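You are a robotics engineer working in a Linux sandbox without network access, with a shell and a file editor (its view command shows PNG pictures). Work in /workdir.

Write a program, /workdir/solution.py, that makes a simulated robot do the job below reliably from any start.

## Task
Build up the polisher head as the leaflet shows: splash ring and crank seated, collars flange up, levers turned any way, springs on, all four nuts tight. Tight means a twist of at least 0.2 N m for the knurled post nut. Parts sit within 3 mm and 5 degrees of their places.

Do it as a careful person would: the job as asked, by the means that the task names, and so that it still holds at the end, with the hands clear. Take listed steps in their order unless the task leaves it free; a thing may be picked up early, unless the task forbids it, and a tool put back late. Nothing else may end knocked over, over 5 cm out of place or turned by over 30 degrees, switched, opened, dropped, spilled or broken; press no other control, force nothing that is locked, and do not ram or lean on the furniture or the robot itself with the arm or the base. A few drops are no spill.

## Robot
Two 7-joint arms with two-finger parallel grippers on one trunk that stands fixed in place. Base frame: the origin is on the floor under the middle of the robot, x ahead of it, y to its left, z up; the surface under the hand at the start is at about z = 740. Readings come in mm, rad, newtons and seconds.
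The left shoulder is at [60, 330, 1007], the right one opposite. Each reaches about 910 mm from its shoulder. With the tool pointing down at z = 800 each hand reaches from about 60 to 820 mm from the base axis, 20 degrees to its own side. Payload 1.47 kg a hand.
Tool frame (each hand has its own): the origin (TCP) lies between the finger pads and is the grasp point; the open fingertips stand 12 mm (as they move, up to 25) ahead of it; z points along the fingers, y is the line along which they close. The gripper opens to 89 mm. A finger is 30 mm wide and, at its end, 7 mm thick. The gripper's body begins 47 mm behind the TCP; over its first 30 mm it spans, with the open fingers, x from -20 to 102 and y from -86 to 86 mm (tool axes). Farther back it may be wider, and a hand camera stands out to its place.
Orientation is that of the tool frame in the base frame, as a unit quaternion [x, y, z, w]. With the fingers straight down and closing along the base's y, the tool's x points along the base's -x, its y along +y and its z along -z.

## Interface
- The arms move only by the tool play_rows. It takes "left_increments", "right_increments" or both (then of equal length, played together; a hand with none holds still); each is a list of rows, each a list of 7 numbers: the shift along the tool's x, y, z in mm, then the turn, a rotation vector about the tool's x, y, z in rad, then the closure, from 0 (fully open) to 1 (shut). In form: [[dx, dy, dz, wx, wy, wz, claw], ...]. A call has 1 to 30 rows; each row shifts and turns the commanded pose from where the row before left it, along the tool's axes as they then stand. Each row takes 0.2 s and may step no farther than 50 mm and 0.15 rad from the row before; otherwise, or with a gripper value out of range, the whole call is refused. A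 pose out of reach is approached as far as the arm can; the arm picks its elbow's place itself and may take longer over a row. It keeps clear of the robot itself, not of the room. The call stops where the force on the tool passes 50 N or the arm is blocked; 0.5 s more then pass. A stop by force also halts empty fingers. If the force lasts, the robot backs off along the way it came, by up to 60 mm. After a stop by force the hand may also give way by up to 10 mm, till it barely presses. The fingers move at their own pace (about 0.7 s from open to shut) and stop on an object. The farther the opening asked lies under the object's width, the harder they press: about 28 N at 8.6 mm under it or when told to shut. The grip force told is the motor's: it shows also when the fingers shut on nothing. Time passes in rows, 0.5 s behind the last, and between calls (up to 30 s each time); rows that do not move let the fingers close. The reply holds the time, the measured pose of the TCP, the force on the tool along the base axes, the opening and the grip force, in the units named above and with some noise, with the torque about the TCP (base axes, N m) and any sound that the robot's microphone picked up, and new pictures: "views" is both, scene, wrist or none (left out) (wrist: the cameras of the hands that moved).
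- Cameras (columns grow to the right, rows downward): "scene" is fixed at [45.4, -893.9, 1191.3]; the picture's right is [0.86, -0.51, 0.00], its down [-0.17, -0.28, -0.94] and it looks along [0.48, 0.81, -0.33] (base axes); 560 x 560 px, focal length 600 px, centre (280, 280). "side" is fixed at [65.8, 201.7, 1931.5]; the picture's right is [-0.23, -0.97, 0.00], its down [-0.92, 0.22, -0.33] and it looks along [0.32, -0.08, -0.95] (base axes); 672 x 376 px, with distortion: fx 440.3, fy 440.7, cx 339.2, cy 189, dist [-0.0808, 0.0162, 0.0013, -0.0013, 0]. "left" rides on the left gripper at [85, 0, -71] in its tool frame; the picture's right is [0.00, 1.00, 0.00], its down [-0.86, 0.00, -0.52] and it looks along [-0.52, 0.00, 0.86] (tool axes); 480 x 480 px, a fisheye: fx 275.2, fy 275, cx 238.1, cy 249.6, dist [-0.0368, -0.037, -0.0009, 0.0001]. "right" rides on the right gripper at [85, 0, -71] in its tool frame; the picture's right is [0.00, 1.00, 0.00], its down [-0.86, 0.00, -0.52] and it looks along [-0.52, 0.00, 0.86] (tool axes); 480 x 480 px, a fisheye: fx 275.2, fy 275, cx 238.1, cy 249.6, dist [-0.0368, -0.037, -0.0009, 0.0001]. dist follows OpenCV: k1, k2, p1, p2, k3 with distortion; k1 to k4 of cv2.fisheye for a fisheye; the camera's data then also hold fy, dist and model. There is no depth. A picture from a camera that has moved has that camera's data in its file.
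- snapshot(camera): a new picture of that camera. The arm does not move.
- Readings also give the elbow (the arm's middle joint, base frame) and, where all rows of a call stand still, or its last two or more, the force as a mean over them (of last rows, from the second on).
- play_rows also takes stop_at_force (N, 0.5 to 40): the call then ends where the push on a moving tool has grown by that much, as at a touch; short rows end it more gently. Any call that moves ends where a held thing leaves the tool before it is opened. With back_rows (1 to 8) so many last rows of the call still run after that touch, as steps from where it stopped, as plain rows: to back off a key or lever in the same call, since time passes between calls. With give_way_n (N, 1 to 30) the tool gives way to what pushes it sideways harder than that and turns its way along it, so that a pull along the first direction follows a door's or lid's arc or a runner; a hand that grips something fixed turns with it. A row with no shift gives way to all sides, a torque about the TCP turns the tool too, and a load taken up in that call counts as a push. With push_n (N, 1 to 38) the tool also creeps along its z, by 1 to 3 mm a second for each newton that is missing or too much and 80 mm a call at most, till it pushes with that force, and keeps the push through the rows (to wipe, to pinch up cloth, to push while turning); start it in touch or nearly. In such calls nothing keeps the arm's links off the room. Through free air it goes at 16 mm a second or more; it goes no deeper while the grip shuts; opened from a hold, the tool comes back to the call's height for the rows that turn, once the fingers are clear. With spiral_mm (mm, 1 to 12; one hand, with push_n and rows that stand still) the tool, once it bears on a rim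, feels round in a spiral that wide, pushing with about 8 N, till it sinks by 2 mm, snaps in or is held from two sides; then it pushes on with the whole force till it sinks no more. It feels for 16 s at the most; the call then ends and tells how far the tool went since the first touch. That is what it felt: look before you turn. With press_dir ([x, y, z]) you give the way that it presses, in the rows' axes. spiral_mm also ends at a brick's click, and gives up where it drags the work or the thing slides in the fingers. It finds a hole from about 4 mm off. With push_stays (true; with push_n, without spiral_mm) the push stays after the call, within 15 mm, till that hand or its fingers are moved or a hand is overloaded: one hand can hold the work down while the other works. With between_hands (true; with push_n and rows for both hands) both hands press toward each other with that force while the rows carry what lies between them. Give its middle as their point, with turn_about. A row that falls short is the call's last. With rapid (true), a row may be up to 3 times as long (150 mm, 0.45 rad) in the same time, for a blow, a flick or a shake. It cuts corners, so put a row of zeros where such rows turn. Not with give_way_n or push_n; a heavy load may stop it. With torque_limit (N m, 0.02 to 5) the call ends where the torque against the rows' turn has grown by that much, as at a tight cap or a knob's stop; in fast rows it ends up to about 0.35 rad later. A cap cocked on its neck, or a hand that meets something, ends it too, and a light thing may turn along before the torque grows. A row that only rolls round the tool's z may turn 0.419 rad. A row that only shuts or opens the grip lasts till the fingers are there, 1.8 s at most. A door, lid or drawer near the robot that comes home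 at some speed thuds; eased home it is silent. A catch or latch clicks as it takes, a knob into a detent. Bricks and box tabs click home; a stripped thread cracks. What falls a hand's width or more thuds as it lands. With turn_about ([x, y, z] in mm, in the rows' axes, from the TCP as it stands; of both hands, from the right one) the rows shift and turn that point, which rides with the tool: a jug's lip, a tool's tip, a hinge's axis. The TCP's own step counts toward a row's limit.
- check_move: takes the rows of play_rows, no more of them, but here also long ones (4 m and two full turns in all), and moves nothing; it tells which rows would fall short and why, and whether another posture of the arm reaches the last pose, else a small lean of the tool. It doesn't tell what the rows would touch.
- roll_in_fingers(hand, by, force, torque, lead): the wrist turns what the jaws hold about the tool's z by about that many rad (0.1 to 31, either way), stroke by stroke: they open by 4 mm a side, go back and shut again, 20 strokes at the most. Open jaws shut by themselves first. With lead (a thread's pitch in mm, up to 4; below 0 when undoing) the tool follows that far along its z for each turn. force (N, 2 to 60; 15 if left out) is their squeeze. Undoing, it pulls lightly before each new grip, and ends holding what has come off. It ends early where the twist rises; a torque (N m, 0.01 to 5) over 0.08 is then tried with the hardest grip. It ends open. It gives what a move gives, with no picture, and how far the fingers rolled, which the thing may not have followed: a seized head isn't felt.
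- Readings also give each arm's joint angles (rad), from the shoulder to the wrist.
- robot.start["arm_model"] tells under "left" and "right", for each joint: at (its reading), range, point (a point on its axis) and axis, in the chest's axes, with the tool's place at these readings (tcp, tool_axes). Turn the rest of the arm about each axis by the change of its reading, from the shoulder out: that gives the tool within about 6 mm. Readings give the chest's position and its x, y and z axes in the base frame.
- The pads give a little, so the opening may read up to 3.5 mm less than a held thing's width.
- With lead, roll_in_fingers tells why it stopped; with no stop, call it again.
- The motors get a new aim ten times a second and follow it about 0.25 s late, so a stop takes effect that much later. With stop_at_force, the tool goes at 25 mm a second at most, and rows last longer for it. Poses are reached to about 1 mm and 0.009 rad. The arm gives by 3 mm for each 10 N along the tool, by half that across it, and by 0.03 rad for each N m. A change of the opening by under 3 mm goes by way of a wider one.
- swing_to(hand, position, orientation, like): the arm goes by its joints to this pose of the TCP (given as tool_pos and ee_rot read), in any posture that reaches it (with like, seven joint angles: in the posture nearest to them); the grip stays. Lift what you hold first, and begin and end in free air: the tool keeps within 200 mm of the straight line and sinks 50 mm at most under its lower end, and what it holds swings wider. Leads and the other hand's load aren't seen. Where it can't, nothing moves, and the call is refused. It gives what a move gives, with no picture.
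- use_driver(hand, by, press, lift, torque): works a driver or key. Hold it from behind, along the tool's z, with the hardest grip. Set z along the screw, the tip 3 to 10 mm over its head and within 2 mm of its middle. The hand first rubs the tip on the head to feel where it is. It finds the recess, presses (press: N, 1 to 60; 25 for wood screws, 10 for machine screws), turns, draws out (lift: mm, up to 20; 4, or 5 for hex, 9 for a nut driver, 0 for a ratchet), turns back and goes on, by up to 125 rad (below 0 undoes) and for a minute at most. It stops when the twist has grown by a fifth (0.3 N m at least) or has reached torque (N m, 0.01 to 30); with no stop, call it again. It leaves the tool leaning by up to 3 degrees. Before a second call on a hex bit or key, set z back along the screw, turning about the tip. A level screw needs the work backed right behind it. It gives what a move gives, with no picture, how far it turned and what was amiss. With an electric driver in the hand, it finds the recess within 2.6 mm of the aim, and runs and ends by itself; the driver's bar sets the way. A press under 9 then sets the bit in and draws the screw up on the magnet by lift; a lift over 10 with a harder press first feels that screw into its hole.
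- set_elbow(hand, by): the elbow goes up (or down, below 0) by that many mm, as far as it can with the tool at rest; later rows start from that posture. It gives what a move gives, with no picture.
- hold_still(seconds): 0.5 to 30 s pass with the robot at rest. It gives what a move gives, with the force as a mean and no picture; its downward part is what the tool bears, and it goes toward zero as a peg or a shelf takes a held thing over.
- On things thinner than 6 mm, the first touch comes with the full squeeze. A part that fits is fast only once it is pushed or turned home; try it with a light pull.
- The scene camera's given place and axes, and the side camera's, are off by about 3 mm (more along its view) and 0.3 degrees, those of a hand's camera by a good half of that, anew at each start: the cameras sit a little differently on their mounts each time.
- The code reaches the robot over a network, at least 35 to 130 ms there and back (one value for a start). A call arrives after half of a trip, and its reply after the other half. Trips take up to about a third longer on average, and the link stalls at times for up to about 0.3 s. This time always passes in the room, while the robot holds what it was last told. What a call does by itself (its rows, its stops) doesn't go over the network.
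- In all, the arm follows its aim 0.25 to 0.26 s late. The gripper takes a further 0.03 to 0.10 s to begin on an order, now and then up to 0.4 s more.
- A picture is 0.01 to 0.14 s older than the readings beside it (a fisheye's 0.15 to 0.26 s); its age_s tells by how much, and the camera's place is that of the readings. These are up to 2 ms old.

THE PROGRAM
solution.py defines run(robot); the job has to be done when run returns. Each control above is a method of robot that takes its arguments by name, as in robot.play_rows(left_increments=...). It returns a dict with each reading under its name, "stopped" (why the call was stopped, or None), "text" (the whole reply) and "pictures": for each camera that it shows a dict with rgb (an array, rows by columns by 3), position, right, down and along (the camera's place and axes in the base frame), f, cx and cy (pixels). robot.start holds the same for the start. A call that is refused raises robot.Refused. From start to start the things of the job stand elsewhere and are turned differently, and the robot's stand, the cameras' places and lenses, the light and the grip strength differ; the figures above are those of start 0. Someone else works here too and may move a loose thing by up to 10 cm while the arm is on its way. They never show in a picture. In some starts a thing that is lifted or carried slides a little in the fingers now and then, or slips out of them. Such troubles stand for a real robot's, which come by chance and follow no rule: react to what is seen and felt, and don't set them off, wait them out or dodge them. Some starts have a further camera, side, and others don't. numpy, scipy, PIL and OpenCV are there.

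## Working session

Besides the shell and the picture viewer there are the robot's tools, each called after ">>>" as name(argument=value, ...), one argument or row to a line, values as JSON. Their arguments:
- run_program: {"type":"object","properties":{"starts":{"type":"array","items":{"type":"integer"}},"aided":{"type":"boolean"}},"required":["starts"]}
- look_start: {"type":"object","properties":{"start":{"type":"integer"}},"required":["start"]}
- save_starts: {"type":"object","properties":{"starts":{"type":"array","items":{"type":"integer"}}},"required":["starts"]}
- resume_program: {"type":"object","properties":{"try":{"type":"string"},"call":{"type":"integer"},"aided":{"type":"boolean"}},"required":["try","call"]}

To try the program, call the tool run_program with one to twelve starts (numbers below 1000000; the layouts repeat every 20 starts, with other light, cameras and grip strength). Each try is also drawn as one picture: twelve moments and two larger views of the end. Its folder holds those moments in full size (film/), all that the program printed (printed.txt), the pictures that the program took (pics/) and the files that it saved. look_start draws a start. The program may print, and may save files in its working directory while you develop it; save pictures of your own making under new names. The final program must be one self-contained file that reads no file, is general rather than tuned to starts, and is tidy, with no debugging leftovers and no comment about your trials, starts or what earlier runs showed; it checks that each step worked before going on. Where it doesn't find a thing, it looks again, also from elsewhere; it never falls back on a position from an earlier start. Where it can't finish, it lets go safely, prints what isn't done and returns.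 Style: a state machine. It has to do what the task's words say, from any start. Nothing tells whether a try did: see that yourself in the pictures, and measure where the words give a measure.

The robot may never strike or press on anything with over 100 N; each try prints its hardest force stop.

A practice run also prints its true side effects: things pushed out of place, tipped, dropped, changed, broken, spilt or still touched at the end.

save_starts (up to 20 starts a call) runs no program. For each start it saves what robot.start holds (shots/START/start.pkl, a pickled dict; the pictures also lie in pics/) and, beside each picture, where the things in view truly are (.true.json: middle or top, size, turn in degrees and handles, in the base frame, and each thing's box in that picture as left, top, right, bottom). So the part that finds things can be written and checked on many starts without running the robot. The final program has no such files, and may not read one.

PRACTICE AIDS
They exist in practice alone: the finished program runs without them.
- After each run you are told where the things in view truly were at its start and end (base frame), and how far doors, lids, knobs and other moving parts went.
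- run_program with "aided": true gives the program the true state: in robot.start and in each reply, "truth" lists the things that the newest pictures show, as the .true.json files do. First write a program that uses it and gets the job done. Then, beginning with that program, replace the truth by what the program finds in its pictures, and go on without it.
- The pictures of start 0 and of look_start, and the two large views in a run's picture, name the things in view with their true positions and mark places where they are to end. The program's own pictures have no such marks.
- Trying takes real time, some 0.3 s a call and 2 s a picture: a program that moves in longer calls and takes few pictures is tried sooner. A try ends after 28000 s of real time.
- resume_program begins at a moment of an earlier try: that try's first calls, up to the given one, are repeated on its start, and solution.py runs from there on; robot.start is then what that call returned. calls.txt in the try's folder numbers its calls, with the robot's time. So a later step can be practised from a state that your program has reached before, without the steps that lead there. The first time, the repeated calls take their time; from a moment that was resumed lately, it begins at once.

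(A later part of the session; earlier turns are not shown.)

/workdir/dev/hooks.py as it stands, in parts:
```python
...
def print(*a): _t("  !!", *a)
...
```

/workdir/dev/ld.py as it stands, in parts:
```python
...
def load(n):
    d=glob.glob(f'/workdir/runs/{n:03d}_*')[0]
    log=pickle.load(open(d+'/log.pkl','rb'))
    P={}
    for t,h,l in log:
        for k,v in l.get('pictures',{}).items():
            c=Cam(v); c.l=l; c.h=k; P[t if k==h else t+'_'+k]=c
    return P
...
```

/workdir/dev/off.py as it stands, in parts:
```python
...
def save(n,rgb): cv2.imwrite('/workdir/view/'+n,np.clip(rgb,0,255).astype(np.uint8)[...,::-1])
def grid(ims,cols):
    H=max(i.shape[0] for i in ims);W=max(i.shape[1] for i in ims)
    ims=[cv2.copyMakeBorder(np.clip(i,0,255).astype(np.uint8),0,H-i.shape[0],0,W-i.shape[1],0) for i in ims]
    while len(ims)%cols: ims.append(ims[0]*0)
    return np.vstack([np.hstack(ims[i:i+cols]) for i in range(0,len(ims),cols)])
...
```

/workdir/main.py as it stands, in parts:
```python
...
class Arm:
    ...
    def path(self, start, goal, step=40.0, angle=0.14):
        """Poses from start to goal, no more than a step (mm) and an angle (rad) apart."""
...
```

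>>> run_program(
  starts=[220,221,222,223,224,225,226,227,228,229,230,231],
)

```text
start 220: the program ran to its end; ended at 1058 s after 495 calls; force stops 0; side effects: none; picture: runs/033_start220/film.png
truly, at the start (base frame, mm): splash ring middle [459.0, 384.0, 748.0], turned 77.0 degrees; orbit crank middle [526.0, 575.0, 753.0], turned 32.0 degrees; post collar middle [287.0, 389.0, 755.0], turned -12.0 degrees; loose clamp lever middle [699.0, -215.0, 751.0], turned 150.0 degrees; pressure spring middle [324.0, 149.0, 749.0], turned 165.0 degrees; post collar middle [305.0, 206.0, 755.0], turned -178.0 degrees; loose clamp lever middle [304.0, -58.0, 751.0], turned -82.0 degrees; pressure spring middle [287.0, 58.0, 749.0], turned -119.0 degrees; post collar middle [299.0, 453.0, 755.0], turned 6.0 degrees; loose clamp lever middle [394.0, -275.0, 751.0], turned -95.0 degrees; pressure spring middle [623.0, -148.0, 749.0], turned 5.0 degrees; post collar middle [297.0, 295.0, 755.0], turned -155.0 degrees; loose clamp lever middle [584.0, -432.0, 751.0], turned -35.0 degrees; pressure spring middle [446.0, -139.0, 749.0], turned 173.0 degrees; knurled post nut middle [366.0, -127.0, 748.0], turned 147.0 degrees; knurled post nut middle [484.0, -344.0, 748.0], turned -100.0 degrees
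truly, at the end (base frame, mm): splash ring middle [473.0, 70.0, 794.0], turned 32.0 degrees; orbit crank middle [472.0, 70.0, 805.0], turned -91.0 degrees; post collar middle [566.0, -24.0, 801.0], turned -54.0 degrees; loose clamp lever middle [551.0, -17.0, 828.0], turned 144.0 degrees; pressure spring middle [377.0, -25.0, 844.0], turned 150.0 degrees; post collar middle [378.0, -24.0, 801.0], turned 166.0 degrees; loose clamp lever middle [557.0, 151.0, 828.0], turned -137.0 degrees; pressure spring middle [566.0, 164.0, 844.0], turned -90.0 degrees; post collar middle [378.0, 164.0, 801.0], turned -54.0 degrees; loose clamp lever middle [386.0, -11.0, 828.0], turned 45.0 degrees; pressure spring middle [566.0, -25.0, 844.0], turned 21.0 degrees; post collar middle [566.0, 164.0, 801.0], turned -171.0 degrees; loose clamp lever middle [391.0, 155.0, 828.0], turned -45.0 degrees; pressure spring middle [377.0, 164.0, 844.0], turned -155.0 degrees; knurled post nut middle [566.0, 164.0, 861.0], turned 171.0 degrees; knurled post nut middle [378.0, -24.0, 861.0], turned -80.0 degrees
the splash ring is in place
a crank is not where it was
the crank is in place
the collar is in place
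the collar is in place
the collar is in place
the collar is in place
the lever is in place
the lever is in place
the lever is in place
the lever is in place
the spring is in place
the spring is in place
the spring is in place
the spring is in place
the nut is in place
the nut is in place
the nut is in place
the nut is in place
the polisher head is built up

start 221: the program ran to its end; ended at 1862 s after 871 calls; force stops 0; side effects: none; picture: runs/033_start221/film.png
truly, at the start (base frame, mm): splash ring middle [590.0, 277.0, 748.0], turned -92.0 degrees; orbit crank middle [418.0, 445.0, 753.0], turned 144.0 degrees; post collar middle [402.0, 341.0, 755.0], turned -157.0 degrees; loose clamp lever middle [691.0, -248.0, 751.0], turned 25.0 degrees; pressure spring middle [369.0, -219.0, 749.0], turned 88.0 degrees; post collar middle [596.0, 475.0, 755.0], turned 34.0 degrees; loose clamp lever middle [352.0, -36.0, 751.0], turned -81.0 degrees; pressure spring middle [354.0, -117.0, 749.0], turned 60.0 degrees; post collar middle [372.0, 219.0, 755.0], turned -5.0 degrees; loose clamp lever middle [486.0, -414.0, 751.0], turned 21.0 degrees; pressure spring middle [681.0, -28.0, 749.0], turned 16.0 degrees; post collar middle [463.0, 267.0, 755.0], turned -85.0 degrees; loose clamp lever middle [498.0, -311.0, 751.0], turned 155.0 degrees; pressure spring middle [453.0, -235.0, 749.0], turned -108.0 degrees; knurled post nut middle [375.0, -410.0, 748.0], turned 61.0 degrees; knurled post nut middle [368.0, 90.0, 748.0], turned -79.0 degrees
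truly, at the end (base frame, mm): splash ring middle [522.0, 21.0, 794.0], turned -101.0 degrees; orbit crank middle [522.0, 20.0, 805.0], turned -91.0 degrees; post collar middle [428.0, -74.0, 801.0], turned 156.0 degrees; loose clamp lever middle [602.0, -66.0, 828.0], turned 140.0 degrees; pressure spring middle [428.0, 114.0, 844.0], turned 116.0 degrees; post collar middle [616.0, -74.0, 801.0], turned -31.0 degrees; loose clamp lever middle [438.0, -61.0, 828.0], turned 41.0 degrees; pressure spring middle [616.0, 115.0, 844.0], turned 81.0 degrees; post collar middle [428.0, 114.0, 801.0], turned -19.0 degrees; loose clamp lever middle [607.0, 100.0, 828.0], turned -135.0 degrees; pressure spring middle [428.0, -75.0, 844.0], turned 28.0 degrees; post collar middle [616.0, 114.0, 801.0], turned -100.0 degrees; loose clamp lever middle [442.0, 106.0, 828.0], turned -43.0 degrees; pressure spring middle [617.0, -74.0, 844.0], turned -93.0 degrees; knurled post nut middle [428.0, 114.0, 861.0], turned 96.0 degrees; knurled post nut middle [616.0, 114.0, 861.0], turned -108.0 degrees
a splash ring is not where it was
the splash ring is in place
the crank is in place
the collar is in place
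the collar is in place
the collar is in place
the collar is in place
the lever is in place
the lever is in place
the lever is in place
the lever is in place
the spring is in place
the spring is in place
the spring is in place
the spring is in place
the nut is in place
the nut is in place
the nut is in place
carry: the left hand did not get to its aim: stopped in row 8 (left hand): the held thing left the tool; the commanded pose is now the measured one
the nut is in place
the polisher head is built up

start 222: the program ran to its end; ended at 1159 s after 529 calls; force stops 0; side effects: none; picture: runs/033_start222/film.png
truly, at the start (base frame, mm): splash ring middle [534.0, 346.0, 748.0], turned 5.0 degrees; orbit crank middle [356.0, 363.0, 753.0], turned 39.0 degrees; post collar middle [357.0, 230.0, 755.0], turned 59.0 degrees; loose clamp lever middle [649.0, -41.0, 751.0], turned -91.0 degrees; pressure spring middle [572.0, -92.0, 749.0], turned 111.0 degrees; post collar middle [295.0, 137.0, 755.0], turned 176.0 degrees; loose clamp lever middle [544.0, -182.0, 764.0], turned -2.0 degrees; pressure spring middle [286.0, -66.0, 749.0], turned -16.0 degrees; post collar middle [429.0, 541.0, 755.0], turned -75.0 degrees; loose clamp lever middle [673.0, -273.0, 751.0], turned 160.0 degrees; pressure spring middle [445.0, -81.0, 749.0], turned -78.0 degrees; post collar middle [506.0, 575.0, 755.0], turned 88.0 degrees; loose clamp lever middle [743.0, -369.0, 751.0], turned -91.0 degrees; pressure spring middle [357.0, -89.0, 749.0], turned -62.0 degrees; knurled post nut middle [388.0, -434.0, 748.0], turned 115.0 degrees; knurled post nut middle [459.0, -307.0, 748.0], turned -95.0 degrees
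truly, at the end (base frame, mm): splash ring middle [472.0, 69.0, 794.0], turned -27.0 degrees; orbit crank middle [472.0, 70.0, 805.0], turned -93.0 degrees; post collar middle [378.0, -24.0, 801.0], turned 28.0 degrees; loose clamp lever middle [557.0, 150.0, 828.0], turned -137.0 degrees; pressure spring middle [377.0, -24.0, 844.0], turned 127.0 degrees; post collar middle [378.0, 164.0, 801.0], turned -162.0 degrees; loose clamp lever middle [552.0, -16.0, 828.0], turned 134.0 degrees; pressure spring middle [378.0, 164.0, 844.0], turned -1.0 degrees; post collar middle [567.0, 164.0, 801.0], turned -112.0 degrees; loose clamp lever middle [391.0, 155.0, 828.0], turned -46.0 degrees; pressure spring middle [567.0, 164.0, 844.0], turned -42.0 degrees; post collar middle [566.0, -25.0, 801.0], turned 25.0 degrees; loose clamp lever middle [392.0, -17.0, 828.0], turned 15.0 degrees; pressure spring middle [566.0, -25.0, 844.0], turned -48.0 degrees; knurled post nut middle [566.0, 164.0, 861.0], turned -172.0 degrees; knurled post nut middle [566.0, -24.0, 861.0], turned -91.0 degrees
the splash ring is in place
the crank is in place
a collar is not where it was
the collar is in place
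the collar is in place
the collar is in place
the collar is in place
the lever is in place
the lever is in place
the lever is in place
the lever is in place
the spring is in place
the spring is in place
the spring is in place
the spring is in place
the nut is in place
the nut is in place
the nut is in place
the nut is in place
the polisher head is built up

start 223: the program ran to its end; ended at 1127 s after 508 calls; force stops 0; side effects: none; picture: runs/033_start223/film.png
truly, at the start (base frame, mm): splash ring middle [543.0, 270.0, 748.0], turned -171.0 degrees; orbit crank middle [391.0, 274.0, 753.0], turned -88.0 degrees; post collar middle [291.0, 380.0, 755.0], turned 169.0 degrees; loose clamp lever middle [375.0, -185.0, 751.0], turned 177.0 degrees; pressure spring middle [395.0, -379.0, 749.0], turned 98.0 degrees; post collar middle [313.0, 214.0, 755.0], turned -160.0 degrees; loose clamp lever middle [317.0, -413.0, 751.0], turned -30.0 degrees; pressure spring middle [653.0, -150.0, 749.0], turned -95.0 degrees; post collar middle [576.0, 484.0, 755.0], turned -29.0 degrees; loose clamp lever middle [515.0, -319.0, 763.0], turned 4.0 degrees; pressure spring middle [749.0, -391.0, 749.0], turned 20.0 degrees; post collar middle [492.0, 499.0, 755.0], turned 6.0 degrees; loose clamp lever middle [389.0, -566.0, 751.0], turned -90.0 degrees; pressure spring middle [480.0, -479.0, 749.0], turned 21.0 degrees; knurled post nut middle [575.0, -204.0, 748.0], turned 138.0 degrees; knurled post nut middle [621.0, -272.0, 748.0], turned -165.0 degrees
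truly, at the end (base frame, mm): splash ring middle [472.0, -31.0, 794.0], turned -141.0 degrees; orbit crank middle [472.0, -31.0, 805.0], turned -90.0 degrees; post collar middle [566.0, -124.0, 801.0], turned 109.0 degrees; loose clamp lever middle [391.0, 55.0, 828.0], turned -47.0 degrees; pressure spring middle [566.0, 64.0, 844.0], turned 144.0 degrees; post collar middle [378.0, 64.0, 801.0], turned -178.0 degrees; loose clamp lever middle [561.0, 49.0, 828.0], turned -120.0 degrees; pressure spring middle [566.0, -125.0, 844.0], turned -96.0 degrees; post collar middle [566.0, 64.0, 801.0], turned -72.0 degrees; loose clamp lever middle [552.0, -116.0, 828.0], turned 137.0 degrees; pressure spring middle [377.0, 64.0, 844.0], turned 78.0 degrees; post collar middle [377.0, -124.0, 801.0], turned -66.0 degrees; loose clamp lever middle [386.0, -110.0, 828.0], turned 46.0 degrees; pressure spring middle [378.0, -125.0, 844.0], turned 58.0 degrees; knurled post nut middle [378.0, 64.0, 861.0], turned 67.0 degrees; knurled post nut middle [566.0, 64.0, 861.0], turned -158.0 degrees
a splash ring is not where it was
the splash ring is in place
the crank is in place
the collar is in place
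the collar is in place
the collar is in place
the collar is in place
the lever is in place
the lever is in place
the lever is in place
the lever is in place
the spring is in place
the spring is in place
the spring is in place
the spring is in place
the nut is in place
the nut is in place
the nut is in place
the nut is in place
the polisher head is built up

start 224: the program ran to its end; ended at 1191 s after 548 calls; force stops 0; side effects: none; picture: runs/033_start224/film.png
truly, at the start (base frame, mm): splash ring middle [699.0, 220.0, 748.0], turned -66.0 degrees; orbit crank middle [640.0, 453.0, 753.0], turned -51.0 degrees; post collar middle [369.0, 19.0, 755.0], turned -98.0 degrees; loose clamp lever middle [675.0, -356.0, 751.0], turned 38.0 degrees; pressure spring middle [415.0, -216.0, 749.0], turned 109.0 degrees; post collar middle [386.0, 128.0, 755.0], turned -103.0 degrees; loose clamp lever middle [647.0, -225.0, 751.0], turned 70.0 degrees; pressure spring middle [392.0, -468.0, 749.0], turned -19.0 degrees; post collar middle [390.0, 335.0, 755.0], turned -2.0 degrees; loose clamp lever middle [594.0, -515.0, 751.0], turned 61.0 degrees; pressure spring middle [684.0, -512.0, 749.0], turned -40.0 degrees; post collar middle [490.0, 210.0, 755.0], turned -27.0 degrees; loose clamp lever middle [385.0, -352.0, 751.0], turned -102.0 degrees; pressure spring middle [494.0, -231.0, 749.0], turned 122.0 degrees; knurled post nut middle [372.0, -220.0, 748.0], turned -174.0 degrees; knurled post nut middle [365.0, -114.0, 748.0], turned -6.0 degrees
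truly, at the end (base frame, mm): splash ring middle [522.0, -31.0, 794.0], turned -23.0 degrees; orbit crank middle [522.0, -30.0, 805.0], turned -88.0 degrees; post collar middle [616.0, 64.0, 801.0], turned -84.0 degrees; loose clamp lever middle [607.0, 50.0, 828.0], turned -136.0 degrees; pressure spring middle [428.0, 64.0, 844.0], turned 136.0 degrees; post collar middle [428.0, 64.0, 801.0], turned -103.0 degrees; loose clamp lever middle [602.0, -115.0, 828.0], turned 134.0 degrees; pressure spring middle [428.0, -125.0, 844.0], turned 25.0 degrees; post collar middle [616.0, -124.0, 801.0], turned -69.0 degrees; loose clamp lever middle [442.0, 55.0, 828.0], turned -45.0 degrees; pressure spring middle [616.0, 64.0, 844.0], turned 4.0 degrees; post collar middle [428.0, -124.0, 801.0], turned -66.0 degrees; loose clamp lever middle [433.0, -109.0, 828.0], turned 60.0 degrees; pressure spring middle [617.0, -125.0, 844.0], turned 125.0 degrees; knurled post nut middle [428.0, -124.0, 861.0], turned 165.0 degrees; knurled post nut middle [428.0, 64.0, 861.0], turned -78.0 degrees
the splash ring is in place
the crank is in place
the collar is in place
the collar is in place
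the collar is in place
the collar is in place
the lever is in place
the lever is in place
the lever is in place
the lever is in place
the spring is in place
the spring is in place
the spring is in place
the spring is in place
the nut is in place
the nut is in place
the nut is in place
the nut is in place
the polisher head is built up

start 225: the program ran to its end; ended at 1074 s after 491 calls; force stops 0; side effects: none; picture: runs/033_start225/film.png
truly, at the start (base frame, mm): splash ring middle [630.0, 217.0, 748.0], turned 162.0 degrees; orbit crank middle [325.0, 469.0, 753.0], turned 155.0 degrees; post collar middle [331.0, 203.0, 755.0], turned -155.0 degrees; loose clamp lever middle [543.0, -259.0, 751.0], turned 170.0 degrees; pressure spring middle [596.0, 71.0, 749.0], turned 80.0 degrees; post collar middle [243.0, 179.0, 755.0], turned 54.0 degrees; loose clamp lever middle [558.0, -341.0, 751.0], turned 60.0 degrees; pressure spring middle [607.0, -164.0, 749.0], turned -78.0 degrees; post collar middle [370.0, 342.0, 755.0], turned -153.0 degrees; loose clamp lever middle [237.0, -401.0, 751.0], turned -93.0 degrees; pressure spring middle [343.0, -233.0, 749.0], turned 148.0 degrees; post collar middle [346.0, 130.0, 755.0], turned -88.0 degrees; loose clamp lever middle [362.0, -397.0, 751.0], turned -152.0 degrees; pressure spring middle [344.0, -462.0, 749.0], turned 57.0 degrees; knurled post nut middle [269.0, 111.0, 748.0], turned -122.0 degrees; knurled post nut middle [249.0, 20.0, 748.0], turned 111.0 degrees
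truly, at the end (base frame, mm): splash ring middle [421.0, -30.0, 794.0], turned 117.0 degrees; orbit crank middle [422.0, -30.0, 805.0], turned -90.0 degrees; post collar middle [328.0, -124.0, 801.0], turned 171.0 degrees; loose clamp lever middle [507.0, 50.0, 828.0], turned -135.0 degrees; pressure spring middle [327.0, -124.0, 844.0], turned 49.0 degrees; post collar middle [516.0, 64.0, 801.0], turned 69.0 degrees; loose clamp lever middle [503.0, -115.0, 828.0], turned 134.0 degrees; pressure spring middle [516.0, 65.0, 844.0], turned -75.0 degrees; post collar middle [516.0, -124.0, 801.0], turned 162.0 degrees; loose clamp lever middle [342.0, -117.0, 828.0], turned 15.0 degrees; pressure spring middle [327.0, 64.0, 844.0], turned 177.0 degrees; post collar middle [328.0, 64.0, 801.0], turned -106.0 degrees; loose clamp lever middle [341.0, 55.0, 828.0], turned -45.0 degrees; pressure spring middle [517.0, -124.0, 844.0], turned 102.0 degrees; knurled post nut middle [516.0, -124.0, 861.0], turned -145.0 degrees; knurled post nut middle [328.0, -124.0, 861.0], turned 89.0 degrees
the splash ring is in place
the crank is in place
the collar is in place
the collar is in place
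the collar is in place
the collar is in place
the lever is in place
the lever is in place
the lever is in place
the lever is in place
a spring is not where it was
the spring is in place
the spring is in place
the spring is in place
the spring is in place
the nut is in place
the nut is in place
the nut is in place
the nut is in place
the polisher head is built up

start 226: the program ran to its end; ended at 1072 s after 490 calls; force stops 0; side effects: none; picture: runs/033_start226/film.png
truly, at the start (base frame, mm): splash ring middle [549.0, 475.0, 748.0], turned 91.0 degrees; orbit crank middle [350.0, 627.0, 753.0], turned -167.0 degrees; post collar middle [267.0, 479.0, 755.0], turned -72.0 degrees; loose clamp lever middle [259.0, 43.0, 751.0], turned -74.0 degrees; pressure spring middle [239.0, -27.0, 749.0], turned 167.0 degrees; post collar middle [545.0, 681.0, 755.0], turned 7.0 degrees; loose clamp lever middle [494.0, -32.0, 764.0], turned -2.0 degrees; pressure spring middle [375.0, -111.0, 749.0], turned 138.0 degrees; post collar middle [414.0, 519.0, 755.0], turned 0.0 degrees; loose clamp lever middle [464.0, -271.0, 751.0], turned 80.0 degrees; pressure spring middle [414.0, 71.0, 749.0], turned 4.0 degrees; post collar middle [490.0, 616.0, 755.0], turned -124.0 degrees; loose clamp lever middle [573.0, -268.0, 751.0], turned 143.0 degrees; pressure spring middle [250.0, -103.0, 749.0], turned -107.0 degrees; knurled post nut middle [608.0, 197.0, 748.0], turned 101.0 degrees; knurled post nut middle [336.0, 51.0, 748.0], turned 55.0 degrees
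truly, at the end (base frame, mm): splash ring middle [423.0, 220.0, 794.0], turned 61.0 degrees; orbit crank middle [422.0, 220.0, 805.0], turned -91.0 degrees; post collar middle [328.0, 314.0, 801.0], turned -112.0 degrees; loose clamp lever middle [507.0, 300.0, 828.0], turned -137.0 degrees; pressure spring middle [517.0, 126.0, 844.0], turned 152.0 degrees; post collar middle [328.0, 125.0, 801.0], turned -69.0 degrees; loose clamp lever middle [501.0, 133.0, 828.0], turned 143.0 degrees; pressure spring middle [327.0, 314.0, 844.0], turned -177.0 degrees; post collar middle [516.0, 314.0, 801.0], turned -25.0 degrees; loose clamp lever middle [342.0, 305.0, 828.0], turned -45.0 degrees; pressure spring middle [517.0, 314.0, 844.0], turned 41.0 degrees; post collar middle [516.0, 126.0, 801.0], turned 176.0 degrees; loose clamp lever middle [340.0, 136.0, 828.0], turned 28.0 degrees; pressure spring middle [328.0, 125.0, 844.0], turned -93.0 degrees; knurled post nut middle [516.0, 314.0, 861.0], turned 91.0 degrees; knurled post nut middle [328.0, 314.0, 861.0], turned 80.0 degrees
the splash ring is in place
the crank is in place
the collar is in place
the collar is in place
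the collar is in place
the collar is in place
the lever is in place
the lever is in place
the lever is in place
the lever is in place
the spring is in place
the spring is in place
the spring is in place
the spring is in place
the nut is in place
the nut is in place
the nut is in place
the nut is in place
the polisher head is built up

start 227: the program ran to its end; ended at 1167 s after 510 calls; force stops 0; side effects: none; picture: runs/033_start227/film.png
truly, at the start (base frame, mm): splash ring middle [557.0, 240.0, 748.0], turned -8.0 degrees; orbit crank middle [537.0, 403.0, 753.0], turned -112.0 degrees; post collar middle [354.0, 277.0, 755.0], turned 129.0 degrees; loose clamp lever middle [334.0, -284.0, 751.0], turned 136.0 degrees; pressure spring middle [268.0, -284.0, 749.0], turned -100.0 degrees; post collar middle [270.0, 286.0, 755.0], turned -88.0 degrees; loose clamp lever middle [347.0, -513.0, 751.0], turned 75.0 degrees; pressure spring middle [277.0, -82.0, 749.0], turned 176.0 degrees; post collar middle [286.0, 353.0, 755.0], turned 138.0 degrees; loose clamp lever middle [521.0, -263.0, 757.0], turned 3.0 degrees; pressure spring middle [599.0, -273.0, 749.0], turned 141.0 degrees; post collar middle [246.0, 464.0, 755.0], turned 67.0 degrees; loose clamp lever middle [575.0, -405.0, 751.0], turned 147.0 degrees; pressure spring middle [386.0, -182.0, 749.0], turned -29.0 degrees; knurled post nut middle [245.0, -217.0, 748.0], turned 98.0 degrees; knurled post nut middle [332.0, -180.0, 748.0], turned -122.0 degrees
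truly, at the end (base frame, mm): splash ring middle [423.0, -30.0, 794.0], turned -55.0 degrees; orbit crank middle [422.0, -30.0, 805.0], turned -88.0 degrees; post collar middle [328.0, 64.0, 801.0], turned 98.0 degrees; loose clamp lever middle [342.0, 55.0, 828.0], turned -45.0 degrees; pressure spring middle [516.0, -124.0, 844.0], turned -86.0 degrees; post collar middle [516.0, -124.0, 801.0], turned -116.0 degrees; loose clamp lever middle [333.0, -109.0, 828.0], turned 59.0 degrees; pressure spring middle [327.0, 64.0, 844.0], turned 177.0 degrees; post collar middle [516.0, 64.0, 801.0], turned 102.0 degrees; loose clamp lever middle [501.0, -117.0, 828.0], turned 144.0 degrees; pressure spring middle [516.0, 64.0, 844.0], turned 171.0 degrees; post collar middle [328.0, -124.0, 801.0], turned -39.0 degrees; loose clamp lever middle [508.0, 50.0, 828.0], turned -135.0 degrees; pressure spring middle [328.0, -125.0, 844.0], turned -31.0 degrees; knurled post nut middle [516.0, -124.0, 861.0], turned 77.0 degrees; knurled post nut middle [328.0, 64.0, 861.0], turned -114.0 degrees
a splash ring is not where it was
a splash ring is not where it was
the splash ring is in place
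the crank is in place
the collar is in place
the collar is in place
the collar is in place
the collar is in place
the lever is in place
the lever is in place
the lever is in place
the lever is in place
the spring is in place
the spring is in place
the spring is in place
the spring is in place
the nut is in place
the nut is in place
the nut is in place
the nut is in place
the polisher head is built up

start 228: the program ran to its end; ended at 1193 s after 560 calls; force stops 0; side effects: none; picture: runs/033_start228/film.png
truly, at the start (base frame, mm): splash ring middle [629.0, 299.0, 748.0], turned 108.0 degrees; orbit crank middle [429.0, 523.0, 753.0], turned -72.0 degrees; post collar middle [335.0, 307.0, 755.0], turned 89.0 degrees; loose clamp lever middle [621.0, -228.0, 751.0], turned -174.0 degrees; pressure spring middle [379.0, -147.0, 749.0], turned -2.0 degrees; post collar middle [356.0, 432.0, 755.0], turned -105.0 degrees; loose clamp lever middle [650.0, -393.0, 751.0], turned 105.0 degrees; pressure spring middle [293.0, -148.0, 749.0], turned 68.0 degrees; post collar middle [393.0, 264.0, 755.0], turned 7.0 degrees; loose clamp lever middle [624.0, -300.0, 751.0], turned 4.0 degrees; pressure spring middle [264.0, -81.0, 749.0], turned -64.0 degrees; post collar middle [466.0, 407.0, 755.0], turned -70.0 degrees; loose clamp lever middle [486.0, -160.0, 751.0], turned -98.0 degrees; pressure spring middle [465.0, -488.0, 749.0], turned 12.0 degrees; knurled post nut middle [318.0, -32.0, 748.0], turned 42.0 degrees; knurled post nut middle [449.0, -330.0, 748.0], turned -141.0 degrees
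truly, at the end (base frame, mm): splash ring middle [473.0, 20.0, 794.0], turned 78.0 degrees; orbit crank middle [472.0, 20.0, 805.0], turned -91.0 degrees; post collar middle [566.0, 114.0, 801.0], turned 79.0 degrees; loose clamp lever middle [557.0, 100.0, 828.0], turned -137.0 degrees; pressure spring middle [567.0, -74.0, 844.0], turned 12.0 degrees; post collar middle [566.0, -74.0, 801.0], turned -165.0 degrees; loose clamp lever middle [392.0, 105.0, 828.0], turned -44.0 degrees; pressure spring middle [378.0, 114.0, 844.0], turned 83.0 degrees; post collar middle [378.0, 114.0, 801.0], turned -22.0 degrees; loose clamp lever middle [552.0, -65.0, 828.0], turned 134.0 degrees; pressure spring middle [378.0, -75.0, 844.0], turned -80.0 degrees; post collar middle [378.0, -74.0, 801.0], turned -137.0 degrees; loose clamp lever middle [387.0, -61.0, 828.0], turned 44.0 degrees; pressure spring middle [566.0, 114.0, 844.0], turned 72.0 degrees; knurled post nut middle [378.0, -74.0, 861.0], turned 2.0 degrees; knurled post nut middle [566.0, -74.0, 861.0], turned -135.0 degrees
the splash ring is in place
the crank is in place
the collar is in place
carry: the left hand did not get to its aim: stopped in row 16 (left hand): the held thing left the tool; the commanded pose is now the measured one
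the collar is in place
the collar is in place
carry: the left hand did not get to its aim: stopped in row 7 (left hand): the held thing left the tool; the commanded pose is now the measured one
the collar is in place
the lever is in place
the lever is in place
the lever is in place
the lever is in place
the spring is in place
the spring is in place
the spring is in place
the spring is in place
the nut is in place
the nut is in place
carry: the right hand did not get to its aim: stopped in row 8 (right hand): the held thing left the tool; the commanded pose is now the measured one
the nut is in place
the nut is in place
the polisher head is built up

start 229: the program ran to its end; ended at 1032 s after 487 calls; force stops 0; side effects: none; picture: runs/033_start229/film.png
truly, at the start (base frame, mm): splash ring middle [573.0, 252.0, 748.0], turned -80.0 degrees; orbit crank middle [417.0, 427.0, 753.0], turned -29.0 degrees; post collar middle [420.0, -202.0, 755.0], turned -47.0 degrees; loose clamp lever middle [466.0, -336.0, 751.0], turned 45.0 degrees; pressure spring middle [340.0, -288.0, 749.0], turned -98.0 degrees; post collar middle [290.0, -48.0, 755.0], turned -92.0 degrees; loose clamp lever middle [420.0, -471.0, 751.0], turned 122.0 degrees; pressure spring middle [696.0, -317.0, 749.0], turned -35.0 degrees; post collar middle [333.0, 407.0, 755.0], turned 60.0 degrees; loose clamp lever middle [737.0, -442.0, 751.0], turned -115.0 degrees; pressure spring middle [304.0, -430.0, 749.0], turned -41.0 degrees; post collar middle [368.0, 188.0, 755.0], turned -128.0 degrees; loose clamp lever middle [652.0, -437.0, 751.0], turned 85.0 degrees; pressure spring middle [359.0, -213.0, 749.0], turned 100.0 degrees; knurled post nut middle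 [666.0, -152.0, 748.0], turned -154.0 degrees; knurled post nut middle [417.0, -570.0, 748.0], turned 27.0 degrees
truly, at the end (base frame, mm): splash ring middle [472.0, -31.0, 794.0], turned -126.0 degrees; orbit crank middle [472.0, -30.0, 805.0], turned -90.0 degrees; post collar middle [378.0, 64.0, 801.0], turned -31.0 degrees; loose clamp lever middle [557.0, 50.0, 828.0], turned -136.0 degrees; pressure spring middle [378.0, -125.0, 844.0], turned -68.0 degrees; post collar middle [378.0, -124.0, 801.0], turned -109.0 degrees; loose clamp lever middle [386.0, -110.0, 828.0], turned 46.0 degrees; pressure spring middle [566.0, -124.0, 844.0], turned -22.0 degrees; post collar middle [566.0, 64.0, 801.0], turned 15.0 degrees; loose clamp lever middle [552.0, -116.0, 828.0], turned 136.0 degrees; pressure spring middle [566.0, 64.0, 844.0], turned 18.0 degrees; post collar middle [566.0, -124.0, 801.0], turned -145.0 degrees; loose clamp lever middle [391.0, 55.0, 828.0], turned -45.0 degrees; pressure spring middle [377.0, 64.0, 844.0], turned 130.0 degrees; knurled post nut middle [566.0, -124.0, 861.0], turned -178.0 degrees; knurled post nut middle [378.0, 64.0, 861.0], turned 91.0 degrees
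the splash ring is in place
the crank is in place
the collar is in place
the collar is in place
the collar is in place
the collar is in place
the lever is in place
the lever is in place
the lever is in place
the lever is in place
the spring is in place
the spring is in place
the spring is in place
the spring is in place
the nut is in place
the nut is in place
the nut is in place
the nut is in place
the polisher head is built up

start 230: the program ran to its end; ended at 1191 s after 535 calls; force stops 0; side effects: none; picture: runs/033_start230/film.png
truly, at the start (base frame, mm): splash ring middle [496.0, 218.0, 748.0], turned -101.0 degrees; orbit crank middle [303.0, 302.0, 753.0], turned -98.0 degrees; post collar middle [262.0, 112.0, 755.0], turned -45.0 degrees; loose clamp lever middle [566.0, -456.0, 751.0], turned -27.0 degrees; pressure spring middle [587.0, -85.0, 749.0], turned -142.0 degrees; post collar middle [268.0, -32.0, 755.0], turned -114.0 degrees; loose clamp lever middle [410.0, -276.0, 754.0], turned -126.0 degrees; pressure spring middle [581.0, -300.0, 749.0], turned 115.0 degrees; post collar middle [251.0, 212.0, 755.0], turned 74.0 degrees; loose clamp lever middle [500.0, -190.0, 760.0], turned -173.0 degrees; pressure spring middle [513.0, -302.0, 749.0], turned 15.0 degrees; post collar middle [605.0, 420.0, 755.0], turned 129.0 degrees; loose clamp lever middle [258.0, -486.0, 751.0], turned -91.0 degrees; pressure spring middle [371.0, -477.0, 749.0], turned -101.0 degrees; knurled post nut middle [430.0, -383.0, 748.0], turned -14.0 degrees; knurled post nut middle [309.0, -239.0, 748.0], turned 56.0 degrees
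truly, at the end (base frame, mm): splash ring middle [423.0, -29.0, 794.0], turned -116.0 degrees; orbit crank middle [422.0, -30.0, 805.0], turned -91.0 degrees; post collar middle [328.0, -124.0, 801.0], turned -59.0 degrees; loose clamp lever middle [515.0, 48.0, 828.0], turned -106.0 degrees; pressure spring middle [327.0, 64.0, 844.0], turned -115.0 degrees; post collar middle [328.0, 64.0, 801.0], turned -114.0 degrees; loose clamp lever middle [333.0, -109.0, 828.0], turned 60.0 degrees; pressure spring middle [516.0, -125.0, 844.0], turned 129.0 degrees; post collar middle [516.0, 63.0, 801.0], turned 75.0 degrees; loose clamp lever middle [344.0, 63.0, 828.0], turned -15.0 degrees; pressure spring middle [327.0, -125.0, 844.0], turned 39.0 degrees; post collar middle [516.0, -124.0, 801.0], turned 70.0 degrees; loose clamp lever middle [503.0, -115.0, 828.0], turned 133.0 degrees; pressure spring middle [516.0, 64.0, 844.0], turned -31.0 degrees; knurled post nut middle [328.0, 64.0, 861.0], turned 22.0 degrees; knurled post nut middle [328.0, -124.0, 861.0], turned 42.0 degrees
the splash ring is in place
the crank is in place
the collar is in place
the collar is in place
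the collar is in place
the collar is in place
the lever is in place
the lever is in place
the lever is in place
the lever is in place
the spring is in place
the spring is in place
the spring is in place
the spring is in place
the nut is in place
the nut is in place
the nut is in place
the nut is in place
the polisher head is built up

start 231: the program ran to its end; ended at 1162 s after 542 calls; force stops 0; side effects: none; picture: runs/033_start231/film.png
truly, at the start (base frame, mm): splash ring middle [533.0, 322.0, 748.0], turned 101.0 degrees; orbit crank middle [546.0, 535.0, 753.0], turned -160.0 degrees; post collar middle [381.0, 395.0, 755.0], turned 27.0 degrees; loose clamp lever middle [399.0, -255.0, 751.0], turned -13.0 degrees; pressure spring middle [603.0, -85.0, 749.0], turned 92.0 degrees; post collar middle [375.0, 494.0, 755.0], turned 10.0 degrees; loose clamp lever middle [539.0, -234.0, 763.0], turned 175.0 degrees; pressure spring middle [296.0, -151.0, 749.0], turned -173.0 degrees; post collar middle [470.0, 527.0, 755.0], turned -91.0 degrees; loose clamp lever middle [491.0, -443.0, 751.0], turned -75.0 degrees; pressure spring middle [474.0, -76.0, 749.0], turned 178.0 degrees; post collar middle [295.0, 241.0, 755.0], turned -33.0 degrees; loose clamp lever middle [679.0, -347.0, 751.0], turned -141.0 degrees; pressure spring middle [287.0, 21.0, 749.0], turned -12.0 degrees; knurled post nut middle [421.0, -433.0, 748.0], turned -18.0 degrees; knurled post nut middle [392.0, -312.0, 748.0], turned -115.0 degrees
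truly, at the end (base frame, mm): splash ring middle [472.0, 71.0, 794.0], turned 72.0 degrees; orbit crank middle [472.0, 70.0, 805.0], turned -89.0 degrees; post collar middle [566.0, -25.0, 801.0], turned -19.0 degrees; loose clamp lever middle [552.0, -16.0, 828.0], turned 135.0 degrees; pressure spring middle [567.0, -24.0, 844.0], turned 90.0 degrees; post collar middle [378.0, 164.0, 801.0], turned -53.0 degrees; loose clamp lever middle [391.0, 155.0, 828.0], turned -46.0 degrees; pressure spring middle [378.0, -25.0, 844.0], turned -174.0 degrees; post collar middle [378.0, -24.0, 801.0], turned -167.0 degrees; loose clamp lever middle [557.0, 151.0, 828.0], turned -137.0 degrees; pressure spring middle [378.0, 164.0, 844.0], turned -153.0 degrees; post collar middle [566.0, 164.0, 801.0], turned -38.0 degrees; loose clamp lever middle [390.0, -13.0, 828.0], turned 30.0 degrees; pressure spring middle [567.0, 164.0, 844.0], turned 16.0 degrees; knurled post nut middle [566.0, 164.0, 861.0], turned 37.0 degrees; knurled post nut middle [378.0, 164.0, 861.0], turned -97.0 degrees
the splash ring is in place
the crank is in place
the collar is in place
the collar is in place
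the collar is in place
the collar is in place
the lever is in place
the lever is in place
the lever is in place
grasp: the lever slipped
the lever is in place
the spring is in place
the spring is in place
the spring is in place
the spring is in place
the nut is in place
the nut is in place
the nut is in place
the nut is in place
the polisher head is built up
```

```bash
cd /workdir; ls runs/033_start221 runs/033_start221/film; ls runs/033_start221/pics | wc -l; sed -n 1,5p runs/033_start221/calls.txt | cut -c1-250; python3 -c "
from PIL import Image
import glob
for f in sorted(glob.glob('runs/033_start221/film/*'))[-3:]+['runs/033_start221/film.png']: print(f,Image.open(f).size)"; for s in 220 221 222 223 224 225 226 227 228 229 230 231; do echo $s $(grep -c roll_in runs/033_start$s/calls.txt) $(grep -c "torque asked" runs/033_start$s/calls.txt); done
```

```text
runs/033_start221:
calls.txt
film
film.png
pics
printed.txt
solution.py

runs/033_start221/film:
00_0s.png
01_51s.png
02_105s.png
03_179s.png
04_296s.png
05_457s.png
06_634s.png
07_830s.png
08_1025s.png
09_1269s.png
10_1567s.png
11_1862s.png
452
1 3.3 s play_rows
2 5.2 s swing_to
3 6.2 s play_rows
4 8.4 s play_rows
5 11.0 s play_rows
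runs/033_start221/film/09_1269s.png (640, 400)
runs/033_start221/film/10_1567s.png (640, 400)
runs/033_start221/film/11_1862s.png (640, 400)
runs/033_start221/film.png (1280, 1000)
220 8 0
221 8 0
222 10 0
223 8 0
224 8 0
225 8 0
226 8 0
227 8 0
228 8 0
229 8 0
230 8 0
231 8 0
```

View /workdir/runs/033_start221/film.png

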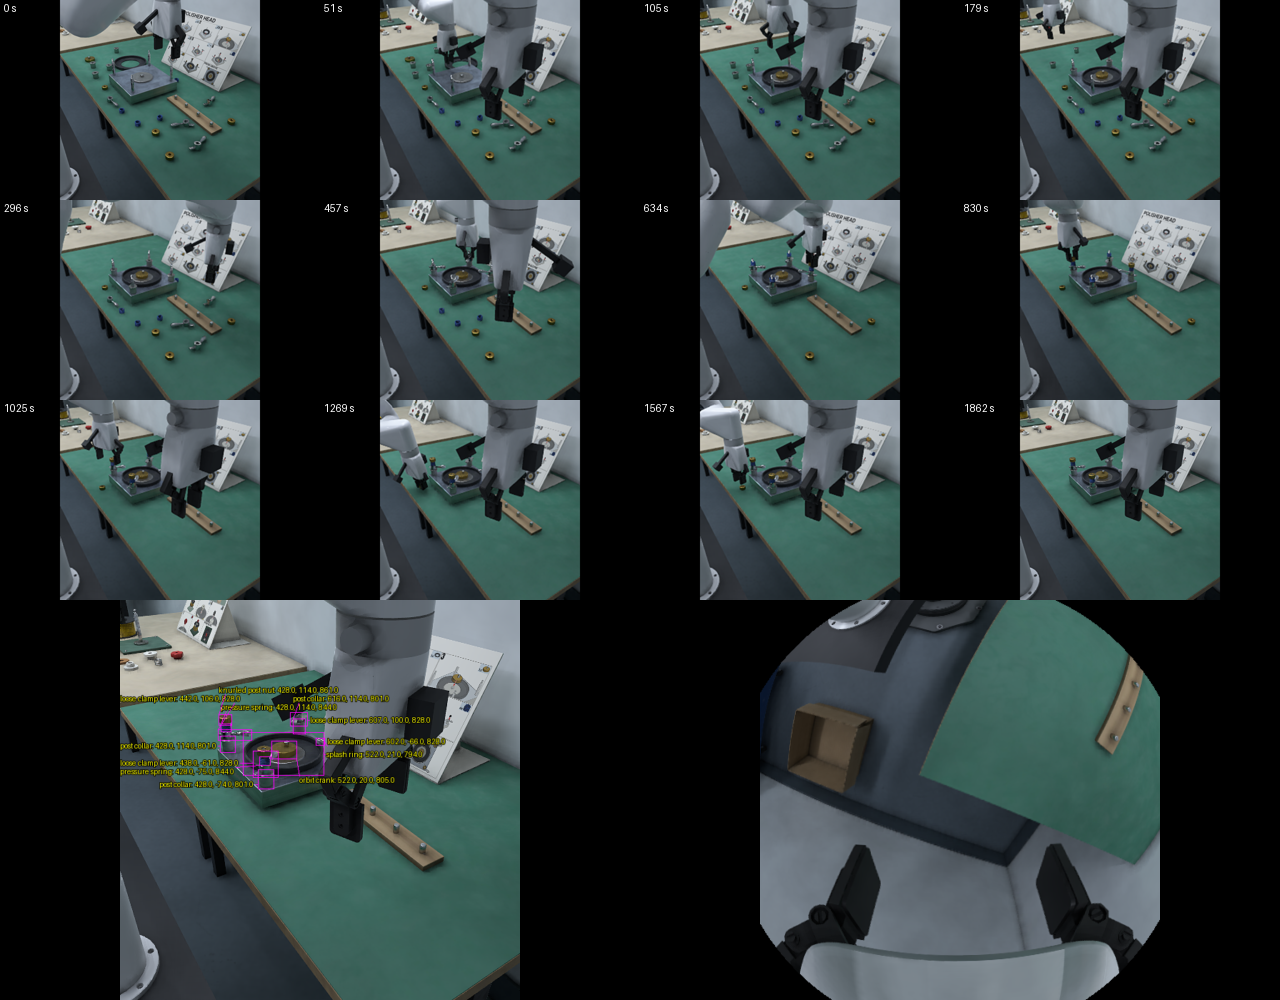

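```bash
cd /workdir; ls runs/033_start221/pics | grep png | tail -130 | tr '\n' ' '; cat runs/033_start221/pics/$(ls runs/033_start221/pics | grep json | tail -1); awk '$2>1000' runs/033_start221/calls.txt | awk '{printf "%s:%s:%s ", $1,$2,substr($4,1,4)}' | cut -c1-3000
```

```text
317_right.png 323_right.png 383_right.png 385_left.png 386_left.png 390_right.png 395_right.png 400_right.png 401_right.png 403_right.png 408_right.png 460_right.png 461_right.png 462_right.png 464_right.png 469_right.png 523_right.png 525_left.png 526_left.png 529_left.png 534_left.png 539_left.png 540_left.png 542_left.png 547_left.png 552_left.png 553_left.png 556_left.png 561_left.png 566_left.png 567_left.png 569_left.png 574_left.png 579_left.png 580_left.png 582_left.png 588_left.png 593_left.png 594_left.png 596_left.png 601_left.png 606_left.png 607_left.png 610_right.png 615_right.png 621_right.png 622_right.png 624_left.png 625_left.png 627_left.png 632_left.png 637_left.png 638_left.png 640_left.png 645_left.png 651_left.png 652_left.png 654_left.png 659_left.png 664_left.png 665_left.png 667_left.png 672_left.png 679_left.png 681_left.png 683_left.png 688_left.png 693_left.png 694_left.png 696_left.png 701_left.png 706_left.png 707_left.png 709_left.png 714_left.png 720_left.png 721_left.png 723_left.png 728_left.png 733_left.png 734_left.png 735_left.png 737_left.png 738_left.png 739_left.png 741_left.png 746_left.png 752_left.png 753_left.png 755_left.png 760_left.png 765_left.png 766_left.png 768_left.png 773_left.png 778_left.png 779_left.png 781_left.png 786_left.png 792_left.png 793_left.png 795_left.png 800_left.png 805_left.png 806_left.png 808_left.png 813_left.png 818_left.png 819_left.png 821_left.png 826_left.png 831_left.png 832_left.png 835_left.png 840_left.png 845_left.png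 846_left.png 847_left.png 849_left.png 852_left.png 853_left.png 854_left.png 856_left.png 861_left.png 868_left.png 869_left.png 870_left.png 872_left.png 878_left.png 935_left.png {"position": [578.6, 189.0, 982.0], "right": [0.8951, 0.4459, -0.0006], "down": [0.3821, -0.7663, 0.5165], "along": [0.2298, -0.4625, -0.8562], "f": 275.2, "cx": 238.1, "cy": 249.6, "fy": 275.0, "dist": [-0.0368, -0.037, -0.0009, 0.0001], "model": "fisheye", "age_s": 0.208}465:1000.4:play 466:1001.4:play 467:1013.6:roll 468:1014.9:play 469:1016.5:play 470:1019.9:play 471:1023.3:play 472:1025.1:play 473:1029.7:chec 474:1032.0:play 475:1033.0:play 476:1035.4:play 477:1036.6:play 478:1038.0:play 479:1040.2:play 480:1042.9:play 481:1044.9:play 482:1045.8:play 483:1047.8:play 484:1050.1:play 485:1051.9:play 486:1057.2:chec 487:1059.4:play 488:1060.5:play 489:1062.9:play 490:1063.9:play 491:1065.3:play 492:1067.6:play 493:1070.3:play 494:1072.0:play 495:1073.0:play 496:1075.0:play 497:1077.2:play 498:1079.1:play 499:1085.2:chec 500:1087.4:play 501:1088.5:play 502:1090.9:play 503:1091.9:play 504:1093.3:play 505:1095.5:play 506:1097.9:play 507:1099.8:play 508:1100.8:play 509:1102.8:play 510:1105.0:play 511:1106.6:play 512:1111.0:chec 513:1113.2:play 514:1114.2:play 515:1116.5:play 516:1117.6:play 517:1119.0:play 518:1121.2:play 519:1123.9:play 520:1125.4:play 521:1126.4:play 522:1128.4:play 523:1130.6:play 524:1132.4:play 525:1138.5:chec 526:1140.7:play 527:1141.8:play 528:1144.0:play 529:1145.2:play 530:1146.5:play 531:1148.9:play 532:1151.5:play 533:1152.9:play 534:1153.9:play 535:1155.9:play 536:1158.1:play 537:1159.7:play 538:1164.1:chec 539:1166.3:play 540:1167.4:play 541:1169.8:play 542:1170.8:play 543:1172.2:play 544:1174.5:play 545:1176.9:play 546:1178.5:play 547:1179.5:play 548:1181.5:play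 549:1183.7:play 550:1185.3:play 551:1192.0:play 552:1192.1:chec 553:1197.0:play 554:1198.0:play 555:1200.2:play 556:1201.2:play 557:1202.6:play 558:1204.8:play 559:1207.5:play 560:1209.0:play 561:1210.0:play 562:1211.8:play 563:1216.2:play 564:1218.8:play 565:1221.7:play 566:1224.9:play 567:1226.5:play 568:1231.0:chec 569:1233.2:play 570:1234.3:play 571:1236.7:play 572:1237.7:play 573:1239.1:play 574:1241.4:play 575:1244.0:play 576:1245.2:play 577:1246.2:play 578:1248.2:play 579:1250.4:play 580:1252.2:play 581:1256.1:chec 582:1258.3:play 583:1259.4:play 584:1261.8:play 585:1262.8:play 586:1264.2:play 587:1266.5:play 588:1269.1:play 589:1271.1:play 590:1272.1:play 591:1274.1:play 592:1276.3:play 593:1278.1:play 594:1282.6:chec 595:1284.8:play 596:1285.9:play 597:1288.1:play 598:1289.1:play 599:1290.5:play 600:1292.7:play 601:1295.2:play 602:1297.2:play 603:1298.2:play 604:1300.1:play 605:1302.4:play 606:1304.0:play 607:1310.2:chec 608:1312.4:play 609:1313.5:play 610:1315.7:play 611:1316.7:play 612:1318.0:play 613:1320.3:play 614:1323.0:play 615:1324.4:play 616:1325.4:play 617:1327.4:play 618:1331.4:play 619:1335.1:swin 620:1338.5:play 621:1340.4:play 622:1346.6:chec 623:1348.9:play 624:1349.9:play 625:1352.1:play 626:1353.3:play 627:1354.7:play 628:1356.9:play 629:1359.5:play 630:1360.6:play 631:1361.5:play 632:1363.3:play 633:1365.6:play 634:1367.4:play 635:1372.3:chec 636:1374.6:play 637:1375.7:play 638:1378.1:play 639:1379.1:play 640:1380.5:play 641:1382.7:play 642:1385.4:play 643:1387.2:play 644:1388.2:play 645:1390.2:play 646:1392.4:play 647:1394.2:play 648:1398.3:chec 649:1400.5:play 650:1401.6:play 651:1403.8:play 652:1404
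```

```bash
cd /workdir; cat > dev/t54.py <<'EOF'
from off import *
import os
run=sys.argv[1]; a,b=int(sys.argv[2]),int(sys.argv[3])
ims=[]
for f in sorted(glob.glob(f'/workdir/runs/{run}/pics/*.png')):
    n=int(os.path.basename(f).split('_')[0])
    if a<=n<=b:
        j=json.load(open(f[:-3]+'json')); im=cv2.imread(f)[...,::-1][20:340,80:400].copy()
        im=cv2.resize(im,(240,240),interpolation=cv2.INTER_AREA)
        cv2.putText(im,'%d %s'%(n,np.round(j['position']).astype(int)),(3,13),0,0.45,(255,255,0),1); ims.append(im)
print(len(ims)); save('a.png',grid(ims[:42],7))
EOF
cd dev; python3 t54.py 033_start221 523 665
```

```text
45
```

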